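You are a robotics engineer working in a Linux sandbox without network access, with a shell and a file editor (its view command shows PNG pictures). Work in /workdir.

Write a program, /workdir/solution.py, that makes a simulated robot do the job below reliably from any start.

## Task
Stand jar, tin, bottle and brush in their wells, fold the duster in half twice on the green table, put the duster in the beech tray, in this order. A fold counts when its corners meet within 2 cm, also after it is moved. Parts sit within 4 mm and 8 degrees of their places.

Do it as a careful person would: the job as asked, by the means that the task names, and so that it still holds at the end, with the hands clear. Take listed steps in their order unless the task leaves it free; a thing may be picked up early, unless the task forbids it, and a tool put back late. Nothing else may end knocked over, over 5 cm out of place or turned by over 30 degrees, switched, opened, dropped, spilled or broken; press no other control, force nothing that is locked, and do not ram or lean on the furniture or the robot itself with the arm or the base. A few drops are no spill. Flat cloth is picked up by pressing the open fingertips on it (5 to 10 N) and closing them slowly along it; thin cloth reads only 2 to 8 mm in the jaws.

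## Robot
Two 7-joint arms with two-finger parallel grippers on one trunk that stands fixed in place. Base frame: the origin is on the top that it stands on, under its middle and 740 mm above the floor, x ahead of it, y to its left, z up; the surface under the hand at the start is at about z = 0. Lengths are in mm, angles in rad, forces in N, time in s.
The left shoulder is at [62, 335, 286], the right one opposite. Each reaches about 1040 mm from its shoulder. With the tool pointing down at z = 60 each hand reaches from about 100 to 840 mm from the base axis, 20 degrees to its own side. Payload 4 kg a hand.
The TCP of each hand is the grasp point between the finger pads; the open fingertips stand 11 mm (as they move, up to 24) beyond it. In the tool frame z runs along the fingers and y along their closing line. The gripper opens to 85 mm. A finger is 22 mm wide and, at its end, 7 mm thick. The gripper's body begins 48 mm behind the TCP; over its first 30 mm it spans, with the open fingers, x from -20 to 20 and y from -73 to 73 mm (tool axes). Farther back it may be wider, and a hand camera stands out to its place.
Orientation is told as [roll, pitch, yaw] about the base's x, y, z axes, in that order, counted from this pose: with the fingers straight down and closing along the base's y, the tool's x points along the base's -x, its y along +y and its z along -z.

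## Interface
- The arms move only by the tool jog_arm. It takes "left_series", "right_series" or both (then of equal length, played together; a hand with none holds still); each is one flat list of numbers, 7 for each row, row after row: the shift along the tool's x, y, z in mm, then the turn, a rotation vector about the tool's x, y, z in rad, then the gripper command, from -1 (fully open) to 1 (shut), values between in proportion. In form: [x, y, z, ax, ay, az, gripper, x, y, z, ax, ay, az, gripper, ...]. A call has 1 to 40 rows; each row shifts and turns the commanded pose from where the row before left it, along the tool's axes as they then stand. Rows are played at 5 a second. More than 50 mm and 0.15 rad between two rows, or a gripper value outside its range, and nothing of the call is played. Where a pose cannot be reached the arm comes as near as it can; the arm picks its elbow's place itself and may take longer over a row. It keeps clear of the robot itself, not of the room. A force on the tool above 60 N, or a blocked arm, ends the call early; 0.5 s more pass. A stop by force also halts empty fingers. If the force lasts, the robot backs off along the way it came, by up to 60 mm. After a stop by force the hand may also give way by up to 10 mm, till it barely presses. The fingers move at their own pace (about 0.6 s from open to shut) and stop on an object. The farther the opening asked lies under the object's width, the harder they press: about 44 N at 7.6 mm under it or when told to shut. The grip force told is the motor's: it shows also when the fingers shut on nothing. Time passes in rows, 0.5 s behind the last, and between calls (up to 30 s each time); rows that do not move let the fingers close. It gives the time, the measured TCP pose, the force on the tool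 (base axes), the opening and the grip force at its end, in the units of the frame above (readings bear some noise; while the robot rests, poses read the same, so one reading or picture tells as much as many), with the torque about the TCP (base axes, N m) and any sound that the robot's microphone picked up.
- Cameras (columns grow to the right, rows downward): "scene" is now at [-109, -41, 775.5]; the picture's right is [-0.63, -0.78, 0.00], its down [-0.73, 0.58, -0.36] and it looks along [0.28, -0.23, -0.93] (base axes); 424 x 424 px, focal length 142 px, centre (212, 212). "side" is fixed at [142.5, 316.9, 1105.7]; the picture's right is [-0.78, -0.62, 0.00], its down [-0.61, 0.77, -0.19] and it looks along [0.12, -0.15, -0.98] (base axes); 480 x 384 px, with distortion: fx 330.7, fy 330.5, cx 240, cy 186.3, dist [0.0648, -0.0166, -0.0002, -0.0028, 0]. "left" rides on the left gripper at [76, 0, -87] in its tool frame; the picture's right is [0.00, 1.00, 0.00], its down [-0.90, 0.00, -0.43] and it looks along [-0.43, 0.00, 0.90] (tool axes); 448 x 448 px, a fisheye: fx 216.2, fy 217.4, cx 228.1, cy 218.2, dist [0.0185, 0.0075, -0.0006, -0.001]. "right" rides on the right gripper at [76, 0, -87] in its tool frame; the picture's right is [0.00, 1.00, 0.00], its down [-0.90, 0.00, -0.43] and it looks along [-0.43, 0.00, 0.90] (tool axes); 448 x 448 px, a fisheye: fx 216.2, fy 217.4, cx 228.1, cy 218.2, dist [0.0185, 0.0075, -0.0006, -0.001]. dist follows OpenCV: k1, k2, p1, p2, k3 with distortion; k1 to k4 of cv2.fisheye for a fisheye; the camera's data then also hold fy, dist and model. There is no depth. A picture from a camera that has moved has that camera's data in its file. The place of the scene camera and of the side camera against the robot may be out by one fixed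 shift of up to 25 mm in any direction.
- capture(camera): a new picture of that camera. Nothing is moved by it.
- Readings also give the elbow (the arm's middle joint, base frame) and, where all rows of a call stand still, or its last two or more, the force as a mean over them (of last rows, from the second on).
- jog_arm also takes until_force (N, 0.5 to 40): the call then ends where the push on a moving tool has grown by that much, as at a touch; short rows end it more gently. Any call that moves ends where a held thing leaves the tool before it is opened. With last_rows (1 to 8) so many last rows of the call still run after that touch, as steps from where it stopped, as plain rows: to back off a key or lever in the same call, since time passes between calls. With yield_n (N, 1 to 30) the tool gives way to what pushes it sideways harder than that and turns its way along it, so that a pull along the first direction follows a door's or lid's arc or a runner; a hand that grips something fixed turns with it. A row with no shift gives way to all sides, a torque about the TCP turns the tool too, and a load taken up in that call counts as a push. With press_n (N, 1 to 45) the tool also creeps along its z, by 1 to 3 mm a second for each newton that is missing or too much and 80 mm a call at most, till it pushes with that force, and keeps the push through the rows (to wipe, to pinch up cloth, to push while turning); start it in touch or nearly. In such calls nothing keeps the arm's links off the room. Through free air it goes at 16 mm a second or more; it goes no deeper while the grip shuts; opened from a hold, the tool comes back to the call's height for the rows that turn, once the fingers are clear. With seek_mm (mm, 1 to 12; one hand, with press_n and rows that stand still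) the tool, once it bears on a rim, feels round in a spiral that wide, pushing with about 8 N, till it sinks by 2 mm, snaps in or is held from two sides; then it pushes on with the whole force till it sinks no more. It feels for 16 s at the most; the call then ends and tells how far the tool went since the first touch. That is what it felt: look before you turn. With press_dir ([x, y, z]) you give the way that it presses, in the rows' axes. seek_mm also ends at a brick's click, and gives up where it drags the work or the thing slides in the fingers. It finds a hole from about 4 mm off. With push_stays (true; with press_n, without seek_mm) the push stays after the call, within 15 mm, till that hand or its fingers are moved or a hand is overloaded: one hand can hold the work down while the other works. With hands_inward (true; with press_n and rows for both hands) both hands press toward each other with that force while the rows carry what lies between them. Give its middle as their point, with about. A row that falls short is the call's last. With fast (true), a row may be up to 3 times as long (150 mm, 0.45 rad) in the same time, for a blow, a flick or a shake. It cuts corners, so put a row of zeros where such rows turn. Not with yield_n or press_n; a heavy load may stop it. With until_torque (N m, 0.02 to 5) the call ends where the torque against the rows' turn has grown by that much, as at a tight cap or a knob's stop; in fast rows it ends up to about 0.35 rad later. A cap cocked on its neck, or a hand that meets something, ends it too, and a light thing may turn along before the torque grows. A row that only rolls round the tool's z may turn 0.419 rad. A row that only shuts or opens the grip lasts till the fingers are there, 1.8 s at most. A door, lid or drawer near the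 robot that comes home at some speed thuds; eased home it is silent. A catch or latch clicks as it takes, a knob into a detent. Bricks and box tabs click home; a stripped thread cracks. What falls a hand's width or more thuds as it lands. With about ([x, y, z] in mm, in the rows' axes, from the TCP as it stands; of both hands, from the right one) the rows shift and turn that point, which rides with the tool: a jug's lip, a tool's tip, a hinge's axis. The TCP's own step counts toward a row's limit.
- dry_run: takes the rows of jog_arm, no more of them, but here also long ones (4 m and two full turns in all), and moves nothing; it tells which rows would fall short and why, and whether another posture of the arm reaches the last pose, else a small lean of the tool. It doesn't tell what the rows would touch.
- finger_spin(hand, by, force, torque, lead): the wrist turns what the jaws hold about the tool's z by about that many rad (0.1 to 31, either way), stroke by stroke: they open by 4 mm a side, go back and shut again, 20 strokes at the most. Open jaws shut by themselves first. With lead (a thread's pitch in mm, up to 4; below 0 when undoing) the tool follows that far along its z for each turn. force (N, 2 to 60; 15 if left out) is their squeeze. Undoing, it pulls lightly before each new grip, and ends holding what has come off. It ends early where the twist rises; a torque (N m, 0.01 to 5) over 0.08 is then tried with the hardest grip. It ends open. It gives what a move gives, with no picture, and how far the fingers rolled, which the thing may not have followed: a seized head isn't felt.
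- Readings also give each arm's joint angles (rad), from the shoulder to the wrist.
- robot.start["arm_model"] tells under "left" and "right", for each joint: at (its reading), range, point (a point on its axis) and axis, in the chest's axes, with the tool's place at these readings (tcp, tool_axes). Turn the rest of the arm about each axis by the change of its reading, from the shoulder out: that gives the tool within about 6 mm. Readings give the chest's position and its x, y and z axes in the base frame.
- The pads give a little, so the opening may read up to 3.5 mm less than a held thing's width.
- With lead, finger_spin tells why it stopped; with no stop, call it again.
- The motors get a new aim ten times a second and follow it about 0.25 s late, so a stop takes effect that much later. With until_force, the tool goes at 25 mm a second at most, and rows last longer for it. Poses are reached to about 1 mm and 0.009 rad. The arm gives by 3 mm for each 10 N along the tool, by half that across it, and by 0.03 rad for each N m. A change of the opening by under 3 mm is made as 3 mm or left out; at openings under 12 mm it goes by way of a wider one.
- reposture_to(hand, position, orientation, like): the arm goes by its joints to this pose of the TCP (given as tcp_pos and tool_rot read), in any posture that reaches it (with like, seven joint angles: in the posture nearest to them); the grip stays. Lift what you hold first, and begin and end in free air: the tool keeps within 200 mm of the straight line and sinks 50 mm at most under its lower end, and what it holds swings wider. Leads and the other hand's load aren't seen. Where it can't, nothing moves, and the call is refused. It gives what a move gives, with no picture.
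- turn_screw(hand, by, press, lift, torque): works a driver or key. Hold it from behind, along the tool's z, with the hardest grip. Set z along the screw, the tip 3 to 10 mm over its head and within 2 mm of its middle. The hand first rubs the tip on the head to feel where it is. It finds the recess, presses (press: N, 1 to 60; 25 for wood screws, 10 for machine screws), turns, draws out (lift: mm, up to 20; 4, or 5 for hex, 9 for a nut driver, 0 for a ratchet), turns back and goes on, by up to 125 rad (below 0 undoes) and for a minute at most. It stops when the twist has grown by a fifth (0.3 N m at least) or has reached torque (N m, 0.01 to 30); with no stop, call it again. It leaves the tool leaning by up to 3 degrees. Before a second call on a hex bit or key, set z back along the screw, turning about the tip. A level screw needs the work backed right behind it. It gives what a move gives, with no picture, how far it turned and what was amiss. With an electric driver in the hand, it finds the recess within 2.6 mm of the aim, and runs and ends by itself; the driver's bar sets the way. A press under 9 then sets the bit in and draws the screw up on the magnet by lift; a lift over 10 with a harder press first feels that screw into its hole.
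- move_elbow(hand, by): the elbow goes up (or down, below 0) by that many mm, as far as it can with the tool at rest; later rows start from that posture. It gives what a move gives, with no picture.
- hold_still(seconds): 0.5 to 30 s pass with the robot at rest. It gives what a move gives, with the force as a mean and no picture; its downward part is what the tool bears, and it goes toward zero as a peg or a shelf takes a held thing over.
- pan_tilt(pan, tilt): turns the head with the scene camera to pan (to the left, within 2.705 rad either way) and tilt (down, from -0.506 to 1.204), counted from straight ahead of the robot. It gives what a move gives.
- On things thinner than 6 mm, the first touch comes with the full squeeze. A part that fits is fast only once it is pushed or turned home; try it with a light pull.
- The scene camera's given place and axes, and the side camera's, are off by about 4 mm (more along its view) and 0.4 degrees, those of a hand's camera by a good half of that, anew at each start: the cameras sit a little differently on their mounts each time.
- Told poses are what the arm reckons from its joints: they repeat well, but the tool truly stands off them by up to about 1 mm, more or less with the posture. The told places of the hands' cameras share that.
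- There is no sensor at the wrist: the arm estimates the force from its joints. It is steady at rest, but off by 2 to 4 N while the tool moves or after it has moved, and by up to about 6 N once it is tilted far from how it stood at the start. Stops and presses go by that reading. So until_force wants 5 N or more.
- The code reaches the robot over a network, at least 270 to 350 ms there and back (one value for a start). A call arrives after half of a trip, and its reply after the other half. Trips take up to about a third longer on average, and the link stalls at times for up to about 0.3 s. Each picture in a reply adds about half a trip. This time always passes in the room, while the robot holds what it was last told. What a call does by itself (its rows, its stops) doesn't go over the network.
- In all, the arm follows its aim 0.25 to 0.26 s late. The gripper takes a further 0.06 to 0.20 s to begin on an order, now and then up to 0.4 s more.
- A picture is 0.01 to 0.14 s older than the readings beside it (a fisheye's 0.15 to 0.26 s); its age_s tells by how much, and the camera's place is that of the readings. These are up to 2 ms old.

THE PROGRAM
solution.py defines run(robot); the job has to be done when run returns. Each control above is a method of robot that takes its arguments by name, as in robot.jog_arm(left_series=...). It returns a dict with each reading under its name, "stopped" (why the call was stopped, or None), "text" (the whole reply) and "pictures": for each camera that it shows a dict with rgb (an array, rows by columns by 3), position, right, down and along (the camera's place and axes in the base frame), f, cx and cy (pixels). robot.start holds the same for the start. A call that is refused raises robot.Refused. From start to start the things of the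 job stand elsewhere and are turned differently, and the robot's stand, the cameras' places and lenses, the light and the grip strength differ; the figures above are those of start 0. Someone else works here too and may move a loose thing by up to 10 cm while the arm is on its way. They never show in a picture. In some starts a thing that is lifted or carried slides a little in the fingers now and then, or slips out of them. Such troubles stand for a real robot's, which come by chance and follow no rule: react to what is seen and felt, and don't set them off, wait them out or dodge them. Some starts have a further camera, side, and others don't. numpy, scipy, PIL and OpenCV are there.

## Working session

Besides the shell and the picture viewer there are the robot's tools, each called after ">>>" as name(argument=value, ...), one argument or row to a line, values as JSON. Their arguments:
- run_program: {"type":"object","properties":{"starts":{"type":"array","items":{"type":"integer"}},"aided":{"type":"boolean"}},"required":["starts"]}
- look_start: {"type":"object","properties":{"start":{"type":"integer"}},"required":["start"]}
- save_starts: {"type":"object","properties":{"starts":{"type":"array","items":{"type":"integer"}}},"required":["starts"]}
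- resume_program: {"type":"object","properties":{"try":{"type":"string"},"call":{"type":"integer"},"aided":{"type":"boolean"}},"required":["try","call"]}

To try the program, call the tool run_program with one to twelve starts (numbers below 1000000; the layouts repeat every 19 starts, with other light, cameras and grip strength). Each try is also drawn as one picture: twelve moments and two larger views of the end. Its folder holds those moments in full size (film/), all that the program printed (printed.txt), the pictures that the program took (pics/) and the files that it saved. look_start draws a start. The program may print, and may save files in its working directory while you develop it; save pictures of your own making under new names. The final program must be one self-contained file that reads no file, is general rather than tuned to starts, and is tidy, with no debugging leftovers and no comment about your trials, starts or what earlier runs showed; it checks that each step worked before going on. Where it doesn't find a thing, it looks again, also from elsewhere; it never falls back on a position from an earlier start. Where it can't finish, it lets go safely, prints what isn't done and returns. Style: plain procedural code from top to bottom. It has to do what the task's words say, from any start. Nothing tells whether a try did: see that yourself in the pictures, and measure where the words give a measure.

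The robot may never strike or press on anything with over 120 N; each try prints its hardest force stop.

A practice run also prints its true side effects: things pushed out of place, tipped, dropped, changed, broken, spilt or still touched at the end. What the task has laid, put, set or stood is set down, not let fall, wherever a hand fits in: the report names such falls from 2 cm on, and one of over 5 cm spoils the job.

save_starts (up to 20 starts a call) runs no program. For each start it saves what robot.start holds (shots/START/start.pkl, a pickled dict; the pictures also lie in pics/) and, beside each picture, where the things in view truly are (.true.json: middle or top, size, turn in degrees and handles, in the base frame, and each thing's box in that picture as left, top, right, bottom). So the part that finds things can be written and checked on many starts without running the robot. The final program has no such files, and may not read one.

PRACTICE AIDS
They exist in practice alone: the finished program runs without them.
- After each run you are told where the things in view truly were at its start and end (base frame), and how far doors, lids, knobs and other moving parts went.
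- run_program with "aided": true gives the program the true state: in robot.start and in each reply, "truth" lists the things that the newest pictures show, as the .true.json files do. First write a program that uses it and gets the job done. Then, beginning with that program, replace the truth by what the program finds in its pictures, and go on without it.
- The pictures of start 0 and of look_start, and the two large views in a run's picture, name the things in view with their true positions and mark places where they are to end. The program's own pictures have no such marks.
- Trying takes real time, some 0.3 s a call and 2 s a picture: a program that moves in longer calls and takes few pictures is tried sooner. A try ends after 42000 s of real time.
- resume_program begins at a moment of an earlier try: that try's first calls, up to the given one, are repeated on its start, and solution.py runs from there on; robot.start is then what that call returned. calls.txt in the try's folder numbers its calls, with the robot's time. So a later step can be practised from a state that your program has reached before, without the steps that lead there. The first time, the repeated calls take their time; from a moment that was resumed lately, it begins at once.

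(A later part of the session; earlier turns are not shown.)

```bash
cd /workdir; cat src/g_duster_sight.py; cat dev/x38.py dev/xf.py dev/x40.py dev/harness.py
```

```text
# ---------------------------------------------------------------- seeing the duster

# The duster is a square with a white stripe along each edge; near each corner two stripes cross.
DUSTER, HEM = 312.0, 24.0
CROSSES_APART = DUSTER - 2 * HEM
STRIPE_ANGLES = np.radians(np.arange(0, 180, 5))


def slid(image, offset):
    """The image of a 2 mm grid, read at this offset from each of its points."""
    matrix = np.float32([[1, 0, offset[1] / 2], [0, 1, offset[0] / 2]])
    return cv2.warpAffine(image, matrix, image.shape[::-1], flags=cv2.INTER_LINEAR | cv2.WARP_INVERSE_MAP)


def read_at(sight, image, points):
    """The values of one of the sight's images at these points."""
    return sample(image, (np.asarray(points) - sight["points"][0, 0])[..., 1::-1] / 2)


def stripes_of(rgb, blue):
    """For each direction, how surely each point lies on a white stripe with blue cloth beside it."""
    red = np.log(rgb[..., 0] + 6)
    warmth = red - np.log(rgb[..., 2] + 6)
    maps = []
    for way in heading(STRIPE_ANGLES):
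        lines = [sum(slid(image, way * s) for s in (-4, 0, 4)) / 3 for image in (red, warmth, blue)]
        reds, warmths, blues = ([slid(line, across(way) * s) for s in (-10, 10)] for line in lines)
        maps.append(np.clip((lines[0] - np.maximum(*reds)) / 0.3, 0, 1) * np.maximum(*blues)
                    * np.clip((lines[1] - np.minimum(*warmths) - 0.1) / 0.2, 0, 1) * above(-lines[1], -0.25, 0.05))
    return np.array(maps, np.float32)


def follow_stripe(sight, ridges, point, angle):
    """Points along the stripe from this point on, in this direction, 4 mm apart."""
    turns, asides = (a.ravel() for a in np.meshgrid(np.radians([0, -5, 5, -10, 10, -15, 15]), [0, -1, 1]))
    points, last_seen = [point], 0
    while len(points) - last_seen < 6 and len(points) < 85:
        ways = heading(angle + turns)
        steps = points[-1] + 4 * ways + across(ways) * asides[:, None]
        row, column = np.clip((steps - sight["points"][0, 0])[:, :2].T / 2, 0, len(sight["points"]) - 1)
        layer = np.round((angle + turns) / STRIPE_ANGLES[1]) % len(STRIPE_ANGLES)
        scores = ndimage.map_coordinates(ridges, [layer, row, column], order=1)
        best = np.argmax(scores - 0.25 * np.abs(turns) - 0.01 * np.abs(asides)) if scores.max() > 0.33 else 0
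        points.append(steps[best])
        angle += turns[best] / 2
        if scores[best] > 0.33:
            last_seen = len(points) - 1
    return points[:last_seen + 1]


def straight_part(trace):
    """The longest part of a trace that keeps to one direction."""
    ways = unit(trace[4:] - trace[:-4])
    for count in range(min(len(ways), int(DUSTER / 4) - 2), 0, -1):
        for first in range(len(ways) - count + 1):
            part = trace[first:first + count + 4]
            if (ways[first:first + count] @ unit(part[-1] - part[0])).min() > 0.85:
                return part
    return trace


def traces_of(sight):
    """The visible pieces of stripe, longest first, each as a row of points 4 mm apart."""
    ridges = np.array([cv2.GaussianBlur(layer, (0, 0), 1.3) for layer in sight["stripes"]])
    strength = ridges.max(0) * ndimage.binary_dilation(sight["mask"], iterations=3)
    unused, traces = np.ones_like(strength), []
    for _ in range(30):
        index = np.unravel_index(np.argmax(strength * unused), strength.shape)
        if strength[index] * unused[index] < 0.55:
            break
        angle = np.angle(np.sum(ridges[(slice(None), *index)] ** 2 * np.exp(2j * STRIPE_ANGLES))) / 2
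        point = at_height(sight["points"][index])
        trace = follow_stripe(sight, ridges, point, angle + np.pi)[::-1] + follow_stripe(sight, ridges, point, angle)[1:]
        trace = straight_part(np.array(trace))
        if len(trace) > 10 and read_at(sight, unused, trace).mean() > 0.4 and read_at(sight, strength, trace).mean() > 0.55:
            traces.append(trace)
        for near in (point, *trace):
            cv2.circle(unused, tuple(int(v) for v in np.round((near - sight["points"][0, 0])[1::-1] / 2)), 4, 0, -1)
    return sorted(traces, key=len, reverse=True)


def crosses_of(sight):
    """The corners that lie open, best first: (score, the cross's place, the two directions of its long arms)."""
    stripes, count = sight["stripes"], len(STRIPE_ANGLES)
    arms = []
    for index, way in enumerate(heading(np.r_[STRIPE_ANGLES, STRIPE_ANGLES + np.pi])):
        exact = stripes[index % count]
        loose = ndimage.maximum_filter(np.max([stripes[(index + turn_by) % count] for turn_by in (-2, 0, 2)], 0), 3)
        long_arm = (slid(loose, way * 30) + slid(loose, way * 44)) / 2
        arms.append((slid(exact, way * -14) + 0.02) * (slid(exact, way * 14) + 0.02) * (0.15 + 0.85 * long_arm)
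                    * (1 - 0.8 * slid(exact, way * -36)))
    scores = np.array([(arms[index] * arms[(index + count // 2) % (2 * count)]) ** 0.25 for index in range(2 * count)])
    best, turns = scores.max(0) * sight["mask"], scores.argmax(0)
    crosses = []
    while best.max() > 0.5 and len(crosses) < 5:
        index = np.unravel_index(np.argmax(best), best.shape)
        distance = norm(sight["points"] - sight["points"][index])
        weights = np.maximum(best - 0.6 * best[index], 0) * (distance < 7)
        way = heading(turns[index] * np.pi / count)
        crosses.append((float(best[index]), at_height(np.tensordot(weights, sight["points"], 2) / weights.sum()),
                        np.array([way, across(way)])))
        best = best * (distance > 18)
    return crosses


def read_duster(view, middle, z=3.0):
    """What a view shows of the duster: its outline, its stripes and its open corners. None if it is not there."""
    points = grid(middle, 320, 2, z)
    pixels = project(view, points)
    seen = sample(view["free"], pixels) > 0.9
    blue = (sample(view["blue"], pixels) * (seen & (box_distance(points, scene["table"]) < 80))).astype(np.float32)
    sight = {"points": points, "view": view, "stripes": stripes_of(sample(view["rgb"], pixels), blue)}
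    disc = cv2.getStructuringElement(cv2.MORPH_ELLIPSE, (9, 9))
    mask = cv2.morphologyEx(cv2.medianBlur((blue > 0.5).astype(np.uint8), 3), cv2.MORPH_CLOSE, disc)
    sight["mask"] = mask = ndimage.binary_fill_holes(largest_part(mask))
    sight["area"] = 4.0 * mask.sum() / DUSTER ** 2
    if sight["area"] < 0.05:
        return None
    sight["whole"] = seen[ndimage.binary_dilation(mask, iterations=3)].all() and not (mask[[0, -1]].any() or mask[:, [0, -1]].any())
    sight["outline"] = at_height(points[mask & ~ndimage.binary_erosion(mask)])
    centre, size, degrees = cv2.minAreaRect(sight["outline"][:, :2].astype(np.float32))
    sight["box"] = at_height(centre), math.radians(degrees), *size
    sight["crosses"], sight["traces"] = crosses_of(sight), traces_of(sight)
    return sight


def look_at_duster(distance=400.0, thickness=3.0):
    """Look straight down on all of the duster."""
    sight = None
    for attempt in range(4):
        middle = scene["solids"]["duster"][0][0]
        view = look_at(middle, distance + 40 * attempt)
        sight = read_duster(view, middle, thickness + ground(middle))
        if sight is None:
            find_duster(sweep_table(), scene["table"][0], 750)
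            continue
        scene["solids"]["duster"] = sight["box"], 60.0
        if sight["whole"] and norm(sight["box"][0] - middle) < distance / 4:
            break
    if sight is None:
        raise Trouble("the duster cannot be made out")
    report(sight)  # DEBUG
    return sight


def extent(sight, start, way, breadth=30.0):
    """How far the duster reaches from a point along a direction."""
    lines = start + across(way) * np.linspace(-breadth / 2, breadth / 2, 7)[:, None, None] + way * np.arange(0.5, 330)[:, None]
    return read_at(sight, sight["mask"].astype(np.float32), lines).sum(-1).mean()


def stripe_at(sight, point, way, reach=20.0):
    """How far along `way` from the point a stripe runs across; NaN if none does."""
    steps = np.arange(-reach, reach + 0.5)
    layers = (round(angle_of(across(way)) / STRIPE_ANGLES[1]) + np.arange(-3, 4)) % len(STRIPE_ANGLES)
    lines = point + across(way) * np.linspace(-10, 10, 5)[:, None, None] + way * steps[:, None]
    values = read_at(sight, sight["stripes"][layers].max(0), lines).mean(0)
    weights = np.maximum(values - 0.5 * values.max(), 0) * (np.abs(steps - steps[np.argmax(values)]) < 8)
    return weights @ steps / weights.sum() if values.max() > 0.35 else np.nan


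def middle_lines(sight):
    """The middle lines that can be told from a straight edge of the spread duster.

    Each is: how far it is in doubt, its points on the two side stripes, and the way from the straight edge to it.
    """
    lines = []
    for (_, a, _), (_, b, _) in itertools.combinations(sight["crosses"], 2):
        if abs(norm(b - a) - CROSSES_APART) > 9:
            continue
        middle, along = (a + b) / 2, unit(b - a)
        inward = across(along) * np.sign(across(along) @ (sight["box"][0] - middle))
        near, far = (np.array([stripe_at(sight, middle + along * s + inward * depth, inward, 30) for s in (-70, 0, 70)])
                     for depth in (0, CROSSES_APART))
        points = np.array([a, b]) + inward * (CROSSES_APART / 2 + np.mean(near) / 2 + np.minimum(far[[0, 2], None], 0) / 4)
        if np.isnan(points).any():
            continue
        sides = np.array([stripe_at(sight, point, way) for point, way in zip(points, (-along, along))])
        points = points + np.array([-along, along]) * np.nan_to_num(sides)[:, None]
        hems = np.array([extent(sight, point, way) for point, way in zip(points, (-along, along))])
        doubts = [np.abs(near).max(), np.abs(far).max() / 2, abs(norm(b - a) - CROSSES_APART), abs(sides.sum()) / 2,
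                  np.abs(hems - HEM).max() / 2]
        print("line", near.round(1), far.round(1), round(norm(b - a)), sides.round(1), hems.round(1))  # DEBUG
        if not np.isnan(doubts).any():
            lines.append((max(doubts), points, inward))
    return lines


def half_of(sight):
    """Measure the duster after one fold. None if it does not look like that."""
    middle, angle, length, width = sight["box"]
    if not (0.43 < sight["area"] < 0.6 and 295 < max(length, width) < 345 and 140 < min(length, width) < 195):
        return None
    for inward in heading(angle + np.array([0, np.pi]) + np.pi / 2 * (length > width)):
        points = middle - inward * 54 + across(inward) * np.array([-90, 90])[:, None]
        points = points + inward * np.array([[stripe_at(sight, point, inward, 25)] for point in points])
        if not np.isnan(points).any():
            break
    else:
        return None
    base, along = points.mean(0), unit(points[1] - points[0])
    inward = -across(along)
    depths, hems = (np.array([extent(sight, base + along * s, way) for s in (-105, 0, 105)]) for way in (inward, -inward))
    ends = np.array([[extent(sight, base + inward * s, way) for way in (-along, along)] for s in (25, 100)])
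    sides = np.array([[stripe_at(sight, base + inward * s + way * CROSSES_APART / 2, way) for way in (-along, along)] for s in (25, 100)])
    shifts = (ends[:, 1] - ends[:, 0]) / 2
    half = dict(inward=inward, edge=base + along * shifts[0] - inward * min(hems[1], HEM),
                fold=base + along * shifts[1] + inward * depths[1], depths=depths, hems=hems, ends=ends, sides=sides)
    half["error"] = max(2 * np.abs(depths - (CROSSES_APART / 2 - 1)).max(), np.abs(ends.sum(1) - DUSTER).max())
    print("half", depths.round(1), hems.round(1), ends.round(1).tolist(), sides.round(1).tolist())  # DEBUG
    return half


def quarter_of(sight):
    """Measure the duster after two folds. None if it does not look like that."""
    middle, angle, length, width = sight["box"]
    if not (0.19 < sight["area"] < 0.35 and 135 < min(length, width) and max(length, width) < 200):
        return None
    for first in heading(angle + np.arange(4) * np.pi / 2):
        ways = np.array([first, across(first)])
        points = middle + ways[:, None] * 54 + ways[::-1, None] * np.array([-40, 20])[:, None]
        offsets = np.array([[stripe_at(sight, point, way, 25) for point in pair] for pair, way in zip(points, ways)])
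        if not np.isnan(offsets).any():
            break
    else:
        return None
    points = points + ways[:, None] * offsets[..., None]
    alongs = unit(points[:, 1] - points[:, 0])
    cross = points[0, 0] + alongs[0] * np.linalg.solve(alongs[:, :2].T, (points[1, 0] - points[0, 0])[:2])[0]
    ways = alongs[::-1]
    depths, hems = (np.array([[extent(sight, cross - side * s, sign * way, 20.0) for s in (0, 50, 100)] for way, side in zip(ways, alongs)])
                    for sign in (-1, 1))
    closed = -unit(ways.sum(0))
    reach = sight["outline"] @ closed
    quarter = dict(ways=ways, cross=cross, closed=closed, corner=sight["outline"][reach > reach.max() - 3].mean(0), depths=depths, hems=hems)
    quarter["error"] = max(2 * np.abs(depths[:, 0] - CROSSES_APART / 2).max(), np.abs(hems[:, 0] - HEM).max())
    print("quarter", depths.round(1).tolist(), hems.round(1).tolist())  # DEBUG
    return quarter
old_takes=pair_takes
def hem_takes(points, inwards, opening):
    takes=[]; lam=arm['V'].get('lam',.45)
    for first in (0,1):
        choices=[[(spin,pinching(hand,points[i],angle_of(inwards[i])+spin,-(0. if i else lam)*inwards[i])) for spin in (0,np.pi)] for hand,i in zip(HANDS,(first,1-first))]
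        for left,right in itertools.product(*choices):
            poses={"left":left[1],"right":right[1]}
            takes.append((pair_cost(poses)+sum(footing_cost(p,opening) for p in poses.values()),first,(left[0],right[0]),0.15,poses))
    return takes
def first_fold(s,shift):
    best,(ends,ways,costs)={"cost":np.inf},pair_lanes(FIRST_FOLD)
    costs=costs+line_cost(ends-ways*DUSTER/4,ways,SECOND_FOLD)
    for (doubt,(a,b),inward),sign in itertools.product([l for l in middle_lines(s) if l[0]<8],(1,-1)):
        line=unit(b-a); style=dict(FIRST_FOLD,span=min(norm(b-a),CROSSES_APART)+12); d=inward*sign*shift
        plan=plan_pair((a-6*line+d,b+6*line+d),(line,-line),inward*sign,style,ends,ways,costs)
        best=min(best,dict(plan,cost=plan["cost"]+doubt/10+0.2*(sign<0)),key=lambda o:o["cost"])
    lift_and_lay(best)
def show_half(s,m):
    C=true_corners(); inw=m['inward']; al=across(inw); e=m['edge']
    print('! half',m['depths'].round(),m['hems'].round(),' '.join(f'({(c-e)@inw:.0f},{(c-e)@al:.0f},{c[2]:.0f})' for c in C))
def second_fold(half):
    global pair_takes
    V=arm['V']; W=V.get('width',40.); up=(80-W)/2*.8; lam=V.get('lam',.45)
    set_curve(SECOND_FOLD,[(-250-up,180+up),(-235-up,150+up),(-170-up,122+up),(-120-up*.7,100+up*.7),(-65,55),(-20,20),(0,11)])
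    ends,ways,costs=pair_lanes(SECOND_FOLD); pair_takes=hem_takes; inw=half['inward']
    low=half['edge']-inw*(half['hems'][1]-HEM-1.5)
    points=low+inw*(V.get('bite',2.5)+11*math.cos(lam))+across(inw)*V.get('phase',0),half['fold']-inw*9+across(inw)*V.get('phase2',0); line=unit(points[1]-points[0])
    style=dict(SECOND_FOLD,span=norm(points[1]-points[0])+V.get('extra',0),opening=W)
    plan=min((plan_pair(points,(line,-line),across(line)*sign,style,ends,ways,costs) for sign in (1,-1)),key=lambda p:p['cost']); pair_takes=old_takes
    print('! cost',plan['cost'],[lean_of(plan['take'][h][1]).round(2) for h in HANDS]); plan.update(depth=V.get('depth',2.))
    if V.get('lay'): return traced_lay(plan,V.get('marks',()),pics=False)
    pinch(plan["take"],plan["opening"],plan['depth']); carry({h:(p[0][:1],p[1][:1]) for h,p in plan["paths"].items()},25)
    trace('top',across(plan['lines'][0])*np.sign(across(plan['lines'][-1])@plan['way']))
def run(robot):
    V=arm['V']=variant(); state_of(robot,'flat'); s=look_at_duster(400.,2.)
    first_fold(s,V.get('shift',4.5)); s=look_at_duster(320.,4.); half=half_of(s); record(1,s,half); show_half(s,half); crop(s['view'],s['box'][0],180,'half'); clock('half')
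    second_fold(half)

def run(robot):
    V=arm['V']=variant(); s,half=half_state(robot)
    try: second_fold(half)
    except Trouble as t: print('!',t)
def trace(tag,w):
    capture('scene'); C=true_corners(); m=np.mean([tips_of(pose_of(h)) for h in HANDS],0); a=across(w)
    print('!',tag,f'z{m[2]:.0f}',' '.join(f'({(c-m)@w:.0f},{(c-m)@a:.0f},z{c[2]:.0f})' for c in C),[opening_of(h) for h in HANDS])
def set_curve(style,stations):
    global LAY_CURVE
    st=np.array(stations,float); style['run']=-st[0,0]; LAY_CURVE=np.c_[st[:,0]/st[0,0],st[:,1]/style['hang']]
def traced_lay(plan,marks=(),pace=22,pics=True):
    def stations(first,last,span):
        slack=plan["lines"][first:last]*(plan["span"]-span)/2
        return {h:(p[0][first:last]-SIDE[h]*slack,p[1][first:last]) for h,p in plan["paths"].items()}
    w=plan['way']; n=len(plan['lines']); mid=lambda:np.mean([tips_of(pose_of(h)) for h in HANDS],0)
    pinch(plan["take"],plan["opening"],plan.get('depth',1.0),plan.get('pace',7.5)); span=min(span_of(plan["take"]),plan["span"])
    carry(stations(0,1,span),plan["step"]); span=plan['span'] if span>plan['span']-5 else span
    w0=across(plan['lines'][0])*np.sign(across(plan['lines'][-1])@w); trace('top',w0)
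    if pics: shot('top','left',mid()-UP*70,130,4); shot('top','right',mid()-UP*70,130,4)
    carry(stations(1,6,span),plan["step"]); last=6
    for k in list(marks)+[n-5]:
        if 5+k>last: carry(stations(last,5+k,span),pace); last=5+k
        trace(f'st{k}',w)
    expect_duster(plan["middle"]); let_go(HANDS,plan["release"],w*max(plan["lead"],0)); s=look_at_duster(240.,6.)
    C=true_corners(); m=C.mean(0); a=across(w); print('! end',' '.join(f'({(c-m)@w:.0f},{(c-m)@a:.0f},z{c[2]:.0f})' for c in C),max(gaps()))
    closeup(s['box'][0],'end',dist=250,half=130); closeup(m,'corner',dist=150,half=50,slant=.7,side=angle_of(m-s['box'][0])); save_crops(4)
    return s
def half_state(robot):
    t=robot.start['time_s']
    for f in __import__('glob').glob('/workdir/runs/*/rec.jsonl'):
        for l in open(f):
            r=json.loads(l)
            if abs(r['t']-t)<.8 and r['C'] and r['stage']==1: run,v=f.split('/')[3],r['v']
    spy=resume(robot,run,v); spy.quiet=True
    s=look_at_duster(320.,4.); return s,half_of(s)
def diag(tag,out,origin=None,look=False):
    if look: capture('scene')
    C=true_corners(); m=C.mean(0)*[1,1,0] if origin is None else origin*[1,1,0]; a=across(out)
    print('!',tag,' '.join(f'({(c-m)@out:.0f},{(c-m)@a:.0f},z{c[2]:.0f})' for c in C),max(gaps()))
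def settle(s,curve,lean=0.,depth=3.,width=84.,release=50.,marks=(),inset=0.,top=200.,lead=.3,pace=20):
    q=quarter_of(s); out=q['closed'] if q else arm['out']; arm['out']=out
    p=straddle_point(s,out)-out*inset
    c,hand,spin,take=min(straddling(p,out),key=lambda o:o[0]+norm(lean_of(o[3][1])))
    pinch({hand:take},width,depth,4.); f=angle_of(out)+spin
    up=np.array([(-15,60),(-60,120),(-110,top-25),(curve[0][0],top)],float)
    carry({hand:holding(hand,at_height(p+out*up[:,:1],up[:,1]),f,out*lean*np.array([.4,.8,1,1])[:,None])},20); diag(f'air {arm["lifted"]}',out,tips_of(pose_of(hand)),True); shot('air',hand,tips_of(pose_of(hand))-UP*70-out*40,130,4)
    st=np.array(curve,float); path=holding(hand,at_height(p+out*st[:,:1],st[:,1]),f,out*np.linspace(lean,max(lean,lead),len(st))[:,None]); last=0
    for k in [*marks,len(st)]:
        carry({hand:(path[0][last:k],path[1][last:k])},pace); last=k
        if k<len(st): diag(f' st{k}',out,tips_of(pose_of(hand)),True)
    expect_duster(p-out*90); let_go([hand],release,out*max(lean,lead)*1.2); s=look_at_duster(240.,6.); diag(f'settled {s["area"]:.2f}',out)
    m=s['box'][0]; crop(s['view'],m,130,'end'); return s
def crop(v,m,half,tag):
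    st=half/150; P=grid(m,half,st,5)[:300,:300]; im=bgr8(sample(v['rgb'],project(v,P))[::-1,::-1]); C=true_corners()
    for q in C: cv2.circle(im,tuple(int(x) for x in (P[-1,-1]-q)[1::-1]/st),2,(255,0,255),-1)
    cv2.putText(im,tag,(2,12),0,.45,(255,255,255)); arm.setdefault('crops',[]).append(im); save_crops(4)
def fold2(half):
    set_curve(SECOND_FOLD,[(-250,180),(-235,150),(-170,122),(-120,100),(-65,55),(-20,20),(0,11)])
    plan=plan_second_fold(half); lift_and_lay(plan); s=look_at_duster(240.,6.); q=quarter_of(s); diag('folded',q['closed']); crop(s['view'],s['box'][0],130,'folded'); return s
import os
def variant():
    for f in sorted(os.listdir('/workdir/dev/q')):
        try: os.rename('/workdir/dev/q/'+f,'/workdir/dev/taken_'+f)
        except OSError: continue
        v=eval(open('/workdir/dev/taken_'+f).read()); os.remove('/workdir/dev/taken_'+f); print('! variant',v); return v
    return {}
def state_of(robot,stage):
    t=robot.start['time_s']
    for f in sorted(__import__('glob').glob('/workdir/runs/*/rec.jsonl')):
        for l in open(f):
            r=json.loads(l)
            if abs(r['t']-t)<.8 and r['C'] and r['stage']==stage and norm(np.array(r['C'])-np.array(arm.get('C0',r['C']))).max()<3: run,v=f.split('/')[3],r['v']
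    spy=resume(robot,run,v); spy.quiet=True
def run(robot):
    spy=Spy(robot); spy.quiet=True
    try:
        begin(spy); stand_in_wells(); OUT.append(f'I{arm["readings"]["time_s"]:.0f}')
        for h in HANDS: calibrate(h)
        clock('items'); fold_and_stow()
    except Trouble as t: print('TROUBLE',t)
    except Enough: OUT.append('cap')
    except Exception: print('TROUBLE',traceback.format_exc()[-600:])
    print('!',' '.join(OUT))


# ================= development harness
import time, pickle, traceback
class Spy:
    def __init__(s,robot):
        s.r=robot; s.start=robot.start; s.Refused=robot.Refused; s.n=0; s.truth=robot.start.get('truth'); s.k=0; s.quiet=False; s.t0=time.time()
    def __getattr__(s,name):
        f=getattr(s.r,name)
        def g(**k):
            r=f(**k); s.n+=1
            if r.get('truth'): s.truth=r['truth']
            odd=[l for l in r['text'].split('\n') if not l.startswith(('left_','right_','chest','head','time','left joints','right joints','truth'))and l.strip() and 'as much as was asked' not in l and 'sank and bears' not in l]
            if name=='capture':
                s.k+=1
                if not s.quiet: print(f'   [{s.n}] picture v{s.k:03d} {k["camera"]}')
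                pickle.dump(dict(picture=r['pictures'][k['camera']],camera=k['camera'],truth=r.get('truth'),readings={a:b for a,b in arm['readings'].items() if a not in('pictures','truth')},
                                 scene={a:b for a,b in scene.items() if 'views' not in a}),open(f'v{s.k:03d}.pkl','wb'))
            elif odd and name!='dry_run': print(f'   [{s.n}] {name} t={r.get("time_s")}',[o[:200] for o in odd])
            return r
        return g
def truth(name):
    T=arm['robot'].truth; T=T['things'] if isinstance(T,dict) else T
    for t in T:
        if name in t['name'] and 'centre' in t: return t
def show(h):
    r=arm['readings']; print('   ',h,r[h+'_tcp_pos'],r[h+'_tool_rot'],'F',r[h+'_contact_force'],'open',r[h+'_opening'],'ff',r[h+'_finger_force'],r[h+'_joint angles'],'elbow off',round(float(norm(elbow_and_wrist(h,pose_of(h))[0]-r[h+'_elbow']))))
def clock(tag=''): print(f'   == {tag} call {arm["robot"].n} sim {arm["readings"]["time_s"]} wall {time.time()-arm["robot"].t0:.0f}')

import builtins
_log=open('log.txt','w')
def print(*a,**k):
    """everything goes to log.txt; only marked lines to the console"""
    builtins.print(*a,file=_log,flush=True)
    if a and isinstance(a[0],str) and a[0].startswith(('TROUBLE','Not ','!')): builtins.print(*a)
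def resume(robot,run,k):
    """take up the scene of an earlier run's k-th picture"""
    spy=Spy(robot); arm['robot']=spy; note(robot.start)
    scene.update(pickle.load(open(f'/workdir/runs/{run}/v{k:03d}.pkl','rb'))['scene'])
    for h in HANDS: arm[h,'opening'],arm[h,'load'],arm[h,'missed']=opening_of(h),NO_LOAD,[]
    return spy
def true_corners():
    t=truth('duster') if arm['robot'].truth else None
    return None if t is None else np.array(t['own_corners'])
def report(sight):
    C=true_corners(); k=arm['robot'].k
    print(f'sight v{k:03d} t={arm["readings"]["time_s"]:.0f} area {sight["area"]:.2f} whole {sight["whole"]}',[(round(c[0],2),c[1][:2].round().tolist()) for c in sight['crosses']])
    if C is not None: print('   true',C.round().tolist(),truth('duster')['lies_open'],'gaps',[round(float(norm(C[i]-C[j]))) for i in range(4) for j in range(i)])
    cv2.imwrite(f's{k:03d}.png',draw_sight(sight,C))
def draw_sight(sight,C=None):
    P=sight['points']; im=sample(sight['view']['rgb'],project(sight['view'],P)).clip(0,255).astype(np.uint8)[::-1,::-1,::-1].copy()
    px=lambda p:tuple(int(round(v)) for v in ((P[-1,-1]-p)[1::-1]/2))
    for p in sight['outline'][::3]: im[px(p)[::-1]]=(0,255,255)
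    for k,t in enumerate(sight['traces'][:3]):
        if len(t)>20: cv2.polylines(im,[np.array([px(p) for p in t])],False,((0,160,0),(0,140,255),(0,0,0))[k],1); cv2.putText(im,str(4*len(t)-4),px(t[len(t)//2]),0,.35,(0,255,255))
    for s,p,arms in sight['crosses']:
        for a in arms: cv2.line(im,px(p),px(p+a*16),(0,0,255),1)
        cv2.putText(im,f'{s:.1f}',px(p-arms.sum(0)*25),0,.35,(255,255,255))
    for q in (C if C is not None else []): cv2.circle(im,px(q),2,(255,0,255),-1)
    return im
# end of shared
def closeup(point,name,hands=HANDS,slant=0.0,side=None,dist=140,half=45):
    v=look_at(point,dist,list(hands),slant=slant,side=side); c=project(v,point); r=half*v['f']/norm(point-v['position'])
    g=np.stack(np.meshgrid(np.linspace(-r,r,300),np.linspace(-r,r,300)),-1)+c
    im=bgr8(sample(v['rgb'],g))
    C=true_corners()
    for q in (C if C is not None else []): cv2.circle(im,tuple(int(x) for x in (project(v,q)-c+r)/r*150),2,(255,0,255),-1)
    cv2.putText(im,name,(2,12),0,.45,(255,255,255)); arm.setdefault('crops',[]).append(im); save_crops(); return v
def bgr8(im): return np.clip(im,0,255).astype(np.uint8)[...,::-1].copy()
def save_crops(n=5):
    ims=list(arm['crops'])
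    while len(ims)%n: ims.append(ims[0]*0)
    cv2.imwrite('/workdir/out/crops.png' if False else 'crops.png',np.vstack([np.hstack(ims[k:k+n]) for k in range(0,len(ims),n)]))

import json
def gaps():
    C=true_corners(); return [] if C is None else [round(float(norm(C[i]-C[j]))) for i in range(4) for j in range(i)]
def shot(tag,cam,point,half=170,n=5):
    v=capture(cam); c=project(v,point); r=half*v['f']/norm(point-v['position'])
    g=np.stack(np.meshgrid(np.linspace(-r,r,300),np.linspace(-r,r,300)),-1)
    flip=-1 if v['axes'][2,1]>0 else 1
    im=bgr8(sample(v['rgb'],flip*g+c))
    cv2.putText(im,tag,(2,12),0,.45,(0,255,255)); arm.setdefault('crops',[]).append(im); save_crops(n)
def rel(tag,way,look=True):
    if look: capture('scene')
    C=true_corners(); m=C.mean(0); a=across(way)
    print('!',tag,' '.join(f'({(c-m)@way:.0f},{(c-m)@a:.0f},z{c[2]:.0f})' for c in C),[opening_of(h) for h in HANDS])
def plain(x):
    if isinstance(x,dict): return {k:plain(v) for k,v in x.items() if k not in('paths','take','path','lines')}
    return np.round(x,3).tolist() if isinstance(x,(np.ndarray,np.floating)) else x
OUT=[]; CAP=1300
class Enough(BaseException): pass
def record(stage,sight,m,smoothed=False):
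    if stage==0 and arm['readings']['time_s']>CAP: raise Enough
    C=true_corners(); p=arm.get('plan') or {}
    d=dict(stage=stage,v=arm['robot'].k,call=arm['robot'].n,t=arm['readings']['time_s'],area=sight['area'],smoothed=smoothed,C=None if C is None else C.tolist(),m=plain(m),plan=plain(p),lifted=arm.get('lifted'),shut=arm.get('shut'),tray=bool(ground(sight['box'][0])==TRAY_FLOOR))
    if 'paths' in p: d['leans']=[lean_of(p['paths'][h][1][-1]).round(2).tolist() for h in HANDS]; d['swing']=float(wrap(angle_of(p['lines'][-1])-angle_of(p['lines'][0]))); d['takeleans']=[lean_of(p['take'][h][1]).round(2).tolist() for h in HANDS]
    open('rec.jsonl','a').write(json.dumps(d,default=float)+'\n')
    g=gaps()
    if g and stage!=0: OUT.append(f'F{d["t"]:.0f}' if stage=='flat' else ('x' if m is None else 'h' if 'fold' in m else 't' if d['tray'] else 'q')+str(sorted(g)[1] if stage==1 else max(g)))
def held(tag,hand,way):
    if arm['robot'].truth:
        capture('scene'); C=true_corners()
        if C is not None:
            C=C-tips_of(pose_of(hand)); a=across(way)
            print(tag,' '.join(f'({c@way:.0f},{c@a:.0f},{c[2]:.0f})' for c in C),opening_of(hand))
```

```bash
cd /workdir; cat src/a_geometry.py src/b_model.py src/c_motion.py
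```

```text
"""Stand four things in their wells, fold the duster twice and lay it in the tray.

Lengths are in mm, angles in rad, places in the robot's base frame.
A pose is a pair: the TCP and the matrix of the tool's axes.
"""
import itertools
import math

import cv2
import numpy as np
from scipy import ndimage
from scipy.optimize import least_squares, minimize
from scipy.spatial.transform import Rotation

HANDS = ("left", "right")
OTHER = {"left": "right", "right": "left"}
SIDE = {"left": 1, "right": -1}
UP = np.array([0.0, 0.0, 1.0])
TOOL_DOWN = np.diag([-1.0, 1.0, -1.0])

# The robot: shoulders, the lengths of upper arm, forearm and hand, and balls (x, y, z, radius) that cover the head's mast.
SHOULDER = {"left": np.array([60.0, 330.0, 286.0]), "right": np.array([60.0, -330.0, 286.0])}
UPPER_ARM, FOREARM, HAND = 420.8, 314.3, 309.5
MAST = np.array([[0, 0, 20, 54], [45, 0, 90, 42], [0, 0, 80, 48], [-55, 0, 90, 42], [-110, 0, 100, 48], [-100, 0, 750, 80]]
                + [[8 - 0.19 * z, 0, z, 32] for z in range(140, 700, 40)])
CAMERA_AT = np.array([76.0, 0.0, -87.0])
NO_LOAD = np.zeros((0, 3))

# What the program knows while it runs: the robot's state and the things that it has found.
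arm = {}
scene = {}


class Trouble(Exception):
    """A step did not work."""


# ---------------------------------------------------------------- geometry

def norm(v):
    return np.linalg.norm(v, axis=-1)


def unit(v):
    v = np.asarray(v, float)
    return v / (norm(v)[..., None] + 1e-12)


def at_height(p, z=0.0):
    """The points p, set to the height z."""
    p = np.asarray(p, float)
    return np.concatenate([p[..., :2], np.zeros_like(p[..., :1]) + np.asarray(z)[..., None]], -1)


def heading(angle):
    """The level unit vector at this angle from the base's x."""
    return np.stack([np.cos(angle), np.sin(angle), np.zeros_like(angle, float)], -1)


def angle_of(v):
    return np.arctan2(v[..., 1], v[..., 0])


def across(v):
    """v turned a quarter turn to the left."""
    return np.cross(UP, v)


def wrap(angle):
    return (angle + np.pi) % (2 * np.pi) - np.pi


def turn(vector):
    """The matrices of these rotation vectors."""
    vector = np.asarray(vector, float)
    return Rotation.from_rotvec(vector.reshape(-1, 3)).as_matrix().reshape(vector.shape + (3,))


def turn_between(a, b):
    """The rotation vector, in a's axes, that takes the axes a to the axes b."""
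    return Rotation.from_matrix(a.T @ b).as_rotvec()


def tool_axes(facing, lean=(0.0, 0.0, 0.0)):
    """Tool axes with the camera toward the angle `facing` and the wrist leaning along the level vector `lean`."""
    x = heading(np.asarray(facing, float))
    upright = np.stack([x, -across(x), np.zeros_like(x) - UP], -1)
    return turn(across(np.asarray(lean, float))) @ upright


def tip_length(opening):
    """How far the fingertips stand beyond the TCP."""
    return 24.0 - 13.0 * (opening / 85.0) ** 2.3


def tip_pose(tips, axes, opening=0.0):
    """The pose that brings the point between the fingertips to `tips`."""
    return tips - axes[..., 2] * tip_length(opening), axes


def box_distance(points, box):
    """The level distance of points from a box (middle, angle, length, width); below 0 inside."""
    middle, angle, length, width = box
    offset = np.asarray(points)[..., :2] - middle[:2]
    along = np.abs(offset @ heading(angle)[:2]) - length / 2
    beside = np.abs(offset @ across(heading(angle))[:2]) - width / 2
    return np.hypot(np.maximum(along, 0), np.maximum(beside, 0)) + np.minimum(np.maximum(along, beside), 0)


# ---------------------------------------------------------------- the arms' shape and reach

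def elbow_and_wrist(hand, pose):
    """Where elbow and wrist stand at this pose when the elbow is up."""
    position, axes = pose
    wrist = position - HAND * axes[..., 2]
    span = np.clip(norm(wrist - SHOULDER[hand]), 150.0, UPPER_ARM + FOREARM - 0.1)[..., None]
    toward = unit(wrist - SHOULDER[hand])
    along = (UPPER_ARM ** 2 - FOREARM ** 2 + span ** 2) / (2 * span)
    upward = unit(UP - toward * toward[..., 2:])
    return SHOULDER[hand] + toward * along + upward * np.sqrt(np.maximum(UPPER_ARM ** 2 - along ** 2, 0)), wrist


def joint_angles(hand, pose):
    """The seven joint angles at this pose when the elbow is up."""
    elbow, wrist = elbow_and_wrist(hand, pose)
    bearing = angle_of(wrist - SHOULDER[hand])
    outward = heading(bearing)
    upper, fore = elbow - SHOULDER[hand], unit(wrist - elbow)
    lift = np.arctan2(np.sum(upper * outward, -1), upper[..., 2])
    slope = np.arctan2(np.sum(fore * outward, -1), fore[..., 2]) % (2 * np.pi)
    frame = np.stack([np.cross(across(outward), fore), across(outward), fore], -2)
    local = frame @ (pose[1] * [-1, -1, 1])
    bend = np.arccos(np.clip(local[..., 2, 2], -1, 1))
    twist = np.arctan2(local[..., 1, 2], local[..., 0, 2])
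    roll = np.arctan2(local[..., 2, 1], -local[..., 2, 0])
    back = np.abs(twist) > np.pi / 2
    twist, bend, roll = wrap(twist + np.pi * back), np.where(back, -bend, bend), wrap(roll + np.pi * back)
    side = SIDE[hand]
    return np.stack([-side * bearing, lift, 0 * lift, slope - lift, side * twist, bend, side * roll], -1)


def strain(hand, pose):
    """0 for a pose that the arm holds with ease, 1 and more for one that it should not try."""
    position, axes = pose
    elbow, wrist = elbow_and_wrist(hand, pose)
    span = norm(wrist - SHOULDER[hand])
    bearing = angle_of(wrist - SHOULDER[hand])
    bend = np.arccos(np.clip(np.sum(unit(wrist - elbow) * axes[..., 2], -1), -1, 1))
    spin = np.abs(wrap(facing_of(axes) - bearing))
    limits = [(span - 670) / 52, (310 - span) / 52, (bend - 1.65) / 0.3, (spin - 2.2) / 0.55,
              (np.abs(bearing) - 2.0) / 0.5, (200 - norm((wrist - SHOULDER[hand])[..., :2])) / 70,
              (160 - norm((position - SHOULDER[hand])[..., :2])) / 45]
    return np.maximum(np.max(limits, axis=0), 0) ** 2


def lean_of(axes):
    """The level vector along which the wrist leans, as long as the lean's angle."""
    back = -axes[..., 2]
    return unit(at_height(back)) * np.arccos(np.clip(back[..., 2:], -1, 1))


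def facing_of(axes):
    """The angle toward which the camera would stand if the tool did not lean."""
    back, x = -axes[..., 2], axes[..., 0]
    return angle_of(x - back * x[..., 2:] / (1 + back[..., 2:]))


def arm_balls(hand, pose):
    """Balls that cover the arm at this pose: their middles and radii."""
    position, axes = pose
    elbow, wrist = elbow_and_wrist(hand, pose)
    shoulder = SHOULDER[hand] + 0 * wrist
    links = [shoulder - UP * z for z in (240, 160, 80)]
    links += [shoulder + (elbow - shoulder) * s for s in np.linspace(0, 1, 6)]
    links += [elbow + (wrist - elbow) * s for s in (0.25, 0.5, 0.75, 1)]
    parts = np.array([[0, 0, -245, 46], [0, 0, -180, 42], [0, 0, -120, 40], [80, 0, -101, 22], [62, 25, -155, 26],
                      [62, -25, -155, 26], [-40, 0, -101, 24], [0, 44, -62, 28], [0, -44, -62, 28], [0, 0, 0, 24]], float)
    middles = np.concatenate([np.stack(links, -2), in_base(pose, parts[:, :3])], -2)
    return middles, np.concatenate([np.full(len(links), 50.0), parts[:, 3]])


def in_base(pose, points):
    """Points of the tool's frame in the base frame."""
    return pose[0][..., None, :] + points @ np.swapaxes(pose[1], -1, -2)


def distances(these, those):
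    """The distance of each of these points from each of those."""
    squares = np.sum(these ** 2, -1)[..., :, None] + np.sum(those ** 2, -1)[..., None, :]
    return np.sqrt(np.maximum(squares - 2 * these @ np.swapaxes(those, -1, -2), 0))


def ball_gaps(hand, pose, other_pose):
    """The gap between each ball of this arm and each ball of the other one."""
    mine, my_radii = arm_balls(hand, pose)
    theirs, their_radii = arm_balls(OTHER[hand], other_pose)
    return distances(mine, theirs) - my_radii[:, None] - their_radii


def arm_gap(hand, pose, other_pose):
    """The least gap between this arm and the other one."""
    return ball_gaps(hand, pose, other_pose).min((-1, -2))


def room_gap(hand, pose):
    """The least gap between the arm and the mast, its own foot, or the room beyond the table's back and ends."""
    middles, radii = arm_balls(hand, pose)
    middle, angle, length, width = scene["table"]
    front = -across(heading(angle))
    gaps = [np.min(distances(middles, MAST[:, :3]) - MAST[:, 3], -1) - radii,
            (middles - middle) @ front + width / 2 + 30 - radii,
            length / 2 + 280 - np.abs((middles - middle) @ heading(angle)) - radii]
    own = norm((middles[..., 13:, :] - SHOULDER[hand])[..., :2]) - 50 - radii[13:]
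    return np.minimum(np.min(gaps, axis=(0, -1)), np.min(own, -1))


def feet_gap(points):
    """The level distance of points from the feet of the arms and of the mast."""
    return np.min([norm((points - foot)[..., :2]) - 55 for foot in (*SHOULDER.values(), MAST[0, :3], MAST[3, :3])], 0)


def hand_hull(opening):
    """Points all over the outside of the hand, in the tool's frame; the fingertips come first."""
    half, tip = opening / 2, tip_length(opening)
    outline = [(half, tip, 11), (half + 7, tip, 11), (half + 8, tip - 18, 11), (half + 13, tip - 35, 14),
               (half + 30, tip - 45, 17), (half / 2 + 52, -52, 17), (72, -78, 17), (half, tip - 35, 17),
               (20, -48, 20), (0, -48, 20), (38, -105, 20)]
    points = [(x * a, y * b, z) for y, z, x in outline for a in (-1, 1) for b in (-1, 1)]
    parts = [(65, 12, -84), (98, 12, -96), (88, 12, -120), (55, 16, -82), (-56, 18, -82), (-56, 18, -121),
             (82, 46, -138), (82, 46, -172), (40, 46, -138)]
    points += [(x, y * b, z) for x, y, z in parts for b in (-1, 0, 1)]
    points += [(46 * math.cos(a), 46 * math.sin(a), z) for a in np.arange(8) * np.pi / 4 for z in (-150, -200, -250)]
    return np.array(points, float)


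def things_gap(points, leave_out=()):
    """The least gap between these points and the things on the table."""
    gap = np.full(points.shape[:-1], 300.0)
    for name, (box, height) in scene["solids"].items():
        if name not in leave_out:
            level, above = box_distance(points, box), points[..., 2] - height
            if name == "tray":
                level = np.maximum(level, -5 - level)
            outside = np.hypot(np.maximum(level, 0), np.maximum(above, 0))
            gap = np.minimum(gap, outside + np.minimum(np.maximum(level, above), 0))
    return gap.min(-1)


def tight(gap, least, ample):
    """0 for an ample gap, 1 and more for one that is too small."""
    return np.maximum((ample - gap) / (ample - least), 0) ** 2


def missed_cost(hand, pose):
    """A cost for poses like those that the arm has failed to reach."""
    return sum(3 * np.exp(-(norm(pose[0] - position) / 70) ** 2 - 2 * np.sum((pose[1] - axes) ** 2, (-1, -2)))
               for position, axes in arm.get((hand, "missed"), []))


def pose_cost(hand, pose):
    """How hard a pose is for one arm while the other is parked; from 1 on it should not be tried."""
    return (strain(hand, pose) + tight(room_gap(hand, pose), 15, 60) + missed_cost(hand, pose)
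            + tight(arm_gap(hand, pose, scene["park"][OTHER[hand]]), 25, 80))


# ---------------------------------------------------------------- motion

def note(reply):
    """Keep the readings of a reply."""
    arm["readings"] = reply
    for hand in HANDS:
        axes = Rotation.from_euler("xyz", reply[hand + "_tool_rot"]).as_matrix() @ TOOL_DOWN
        arm[hand, "pose"] = np.array(reply[hand + "_tcp_pos"], float), axes
    return reply


def pose_of(hand):
    return arm[hand, "pose"]


def aim_of(hand):
    """The pose from which the next row counts: it differs from the true one while the hand presses."""
    return arm.get((hand, "aim"), pose_of(hand))


def opening_of(hand):
    return arm["readings"][hand + "_opening"]


def shifted(pose, shift):
    return pose[0] + shift, pose[1]


def rows_along(paths, openings, step):
    """Cut the hands' paths into rows of equal number."""
    rows = {hand: [] for hand in paths}
    now = {hand: aim_of(hand) + (arm[hand, "opening"],) for hand in paths}
    for index in range(len(next(iter(paths.values())))):
        goal = {hand: tuple(paths[hand][index]) + (openings[hand][index],) for hand in paths}
        turns = {hand: turn_between(now[hand][1], goal[hand][1]) for hand in paths}
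        count = max(max(1, math.ceil(norm(goal[hand][0] - now[hand][0]) / step), math.ceil(norm(turns[hand]) / 0.14))
                    for hand in paths)
        for hand in paths:
            for part in range(count):
                axes = now[hand][1] @ turn(turns[hand] * part / count)
                opening = now[hand][2] + (goal[hand][2] - now[hand][2]) * (part + 1) / count
                rows[hand].append([*((goal[hand][0] - now[hand][0]) / count @ axes), *(turns[hand] / count),
                                   np.clip(1 - opening / 42.5, -1, 1)])
        now = goal
    return rows


def jog(paths, openings=None, step=45.0, pressing=False, **options):
    """Take the hands through their lists of poses together. Tells whether they got to the end."""
    if openings is None:
        openings = {hand: [arm[hand, "opening"]] * len(paths[hand]) for hand in paths}
    rows = rows_along(paths, openings, step)
    arrived = True
    for first in range(0, len(next(iter(rows.values()))), 40):
        series = {hand + "_series": [float(v) for row in rows[hand][first:first + 40] for v in row] for hand in rows}
        reply = note(arm["robot"].jog_arm(**series, **options))
        for hand in rows:
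            arm[hand, "opening"] = 42.5 * (1 - series[hand + "_series"][-1])
            arm.pop((hand, "aim"), None)
        if reply["stopped"] or "out of reach" in reply["text"]:
            arrived = False
            break
    if arrived and pressing:
        for hand in paths:
            arm[hand, "aim"] = tuple(paths[hand][-1])
    return arrived


def move(hand, *poses, opening=None, **options):
    """Take one hand through these poses in straight lines."""
    opening = arm[hand, "opening"] if opening is None else opening
    arm[hand, "opening"] = opening
    return jog({hand: poses}, **options)


def set_opening(hand, opening, rows=1):
    """Open or shut a hand where it stands."""
    return move(hand, *[aim_of(hand)] * rows, opening=opening)


def to_polar(hand, pose):
    """A pose as seen from the arm's foot: bearing, radius, height, lean outward and sideways, spin."""
    offset = at_height(pose[0] - SHOULDER[hand])
    bearing, lean = angle_of(offset), lean_of(pose[1])
    return np.array([bearing, norm(offset), pose[0][2], lean @ heading(bearing), lean @ across(heading(bearing)),
                     wrap(facing_of(pose[1]) - bearing)])


def from_polar(hand, polar):
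    bearing, radius, height, outward, sideways, spin = np.moveaxis(np.asarray(polar, float), -1, 0)
    way = heading(bearing)
    lean = way * outward[..., None] + across(way) * sideways[..., None]
    return at_height(SHOULDER[hand] + way * radius[..., None], height), tool_axes(bearing + spin, lean)


def polar_ends(hand, goal):
    """The present pose and the goal in polar terms, with the spins counted as the wrist joint counts them."""
    start, end = to_polar(hand, aim_of(hand)), to_polar(hand, goal)
    present = -SIDE[hand] * arm["readings"][hand + "_joint angles"][6]
    start[5] = present + wrap(start[5] - present)
    wrist_bearing = angle_of(elbow_and_wrist(hand, goal)[1] - SHOULDER[hand])
    wanted = wrap(facing_of(goal[1]) - wrist_bearing)
    end[5] = wanted + wrap(end[5] - wanted)
    return start, end


def polar_path(hand, stations):
    """Poses along curves round the arm's foot through these polar stations."""
    polars = []
    for a, b in zip(stations, stations[1:]):
        positions, axes = from_polar(hand, np.linspace(a, b, 11))
        length = max(norm(np.diff(positions, axis=0)).max() / 44,
                     max(norm(turn_between(p, q)) for p, q in zip(axes, axes[1:])) / 0.135)
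        polars += list(np.linspace(a, b, 1 + max(1, math.ceil(10 * length)))[1:])
    return from_polar(hand, np.array(polars))


def way_to(hand, goal, opening, lowest):
    """Poses along a low way to the goal that keeps the hand clear of everything, and what it holds over the table."""
    start, end = polar_ends(hand, goal)
    hull = np.concatenate([hand_hull(arm[hand, "opening"] if opening is None else opening), arm[hand, "load"]])
    holding_something = len(arm[hand, "load"]) > 0 or arm[hand, "opening"] < 1
    ways = []
    for floor in (lowest, lowest + 25, lowest + 50, lowest + 80, lowest + 120):
        first, last = (np.r_[s[:2], max(s[2], floor), s[3:]] for s in (start, end))
        for radius, rise in ((None, 0), (300, 0), (400, 0), (520, 0), (300, 120), (400, 120), (520, 120)):
            between = [first + (last - first) * s for s in (0.2, 0.8) if radius]
            stations = [first, *(np.r_[s[0], radius, s[2] + rise, s[3:]] for s in between), last]
            path = polar_path(hand, [first] + stations)
            points = in_base(path, hull)
            cost = np.max(strain(hand, path) + tight(room_gap(hand, path), 15, 60)
                          + tight(arm_gap(hand, path, pose_of(OTHER[hand])), 25, 80)
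                          + 3 * tight(np.minimum(things_gap(points), points[..., 2].min(-1)), 5, 16)
                          + holding_something * np.minimum(tight(-box_distance(path[0], scene["table"]), 0, 60), 1))
            ways.append((max(cost, 0.4) + 0.2 * bool(radius) + floor / 1000, stations))
            if cost < 0.4:
                break
    stations = min(ways, key=lambda way: way[0])[1]
    return zip(*polar_path(hand, [start] + [s for s in stations if norm(s - start) > 0 and norm(s - end) > 0] + [end]))


def travel(hand, goal, opening=None, lowest=150.0, step=45.0):
    """Swing a hand to a pose. If a joint is at its end, sort the joints out and go on."""
    for attempt in range(3):
        if attempt or wrist_is_flipped(hand):
            sort_joints(hand)
        if move(hand, *way_to(hand, goal, opening, lowest), opening=opening, step=step):
            raise_elbow(hand, 130)
            return
        if arm["readings"]["stopped"]:
            break
    arm[hand, "missed"].append(goal)
    raise Trouble(f"the {hand} hand did not get there: {arm['readings']['stopped'] or 'out of reach'}")


def wrist_is_flipped(hand):
    twist, bend = arm["readings"][hand + "_joint angles"][4:6]
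    return abs(twist) > 2.1 and bend < -0.3


def sort_joints(hand):
    """Bring the arm back to its usual posture, at a high pose with the wrist nearly straight, where that takes little room."""
    present = to_polar(hand, pose_of(hand))
    polars = np.array([[present[0] + swing, radius, 300, -lean, 0, np.clip(present[5], -1, 1)]
                       for swing in (0, -0.4, 0.4, -0.8, 0.8) for radius in range(380, 601, 20) for lean in np.arange(0.3, 1.2, 0.05)])
    poses = from_polar(hand, polars)
    costs = (strain(hand, poses) + tight(room_gap(hand, poses), 60, 150) + 4 * np.abs(joint_angles(hand, poses)[:, 5] - 0.25)
             + tight(arm_gap(hand, poses, pose_of(OTHER[hand])), 60, 150) + 0.2 * np.abs(polars[:, 0] - present[0]))
    pose = from_polar(hand, polars[np.argmin(costs)])
    move(hand, *way_to(hand, pose, None, 250.0))
    print("sort", hand, arm["readings"][hand + "_joint angles"])  # DEBUG
    reposture(hand, pose)
    print("sorted", hand, arm["readings"][hand + "_joint angles"])  # DEBUG


def raise_elbow(hand, slack):
    """Bring the elbow back up if it has swung aside by more than `slack`."""
    stray = elbow_and_wrist(hand, pose_of(hand))[0] - arm["readings"][hand + "_elbow"]
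    if norm(stray) > slack and stray[2] > 6:
        note(arm["robot"].move_elbow(hand=hand, by=float(stray[2])))


def reposture(hand, goal):
    """Go to a pose in free air by the joints, ending with the elbow up."""
    angles = Rotation.from_matrix(goal[1] @ TOOL_DOWN).as_euler("xyz")
    try:
        note(arm["robot"].reposture_to(hand=hand, position=goal[0].tolist(), orientation=angles.tolist(),
                                       like=joint_angles(hand, goal).tolist()))
    except arm["robot"].Refused as refusal:
        raise Trouble(f"the {hand} hand cannot get there: {refusal}") from refusal
    arm.pop((hand, "aim"), None)


def choose_parks():
    """Give each arm a high pose on its own side that is out of the other's way."""
    scene["park"] = {}
    for hand in HANDS:
        bearings = SIDE[hand] * np.arange(1.6, -0.1, -0.1)
        poses = from_polar(hand, [[bearing, 300, 330, 0, 0, 0] for bearing in bearings])
        gaps = room_gap(hand, poses)
        best = int(np.argmax(gaps >= min(100, gaps.max())))
        scene["park"][hand] = poses[0][best], poses[1][best]


def park(hand):
    if norm(pose_of(hand)[0] - scene["park"][hand][0]) > 20:
        travel(hand, scene["park"][hand])
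        raise_elbow(hand, 70)


def go(hand, goal, **options):
    """Travel to a pose with the other arm parked."""
    park(OTHER[hand])
    travel(hand, goal, **options)
```

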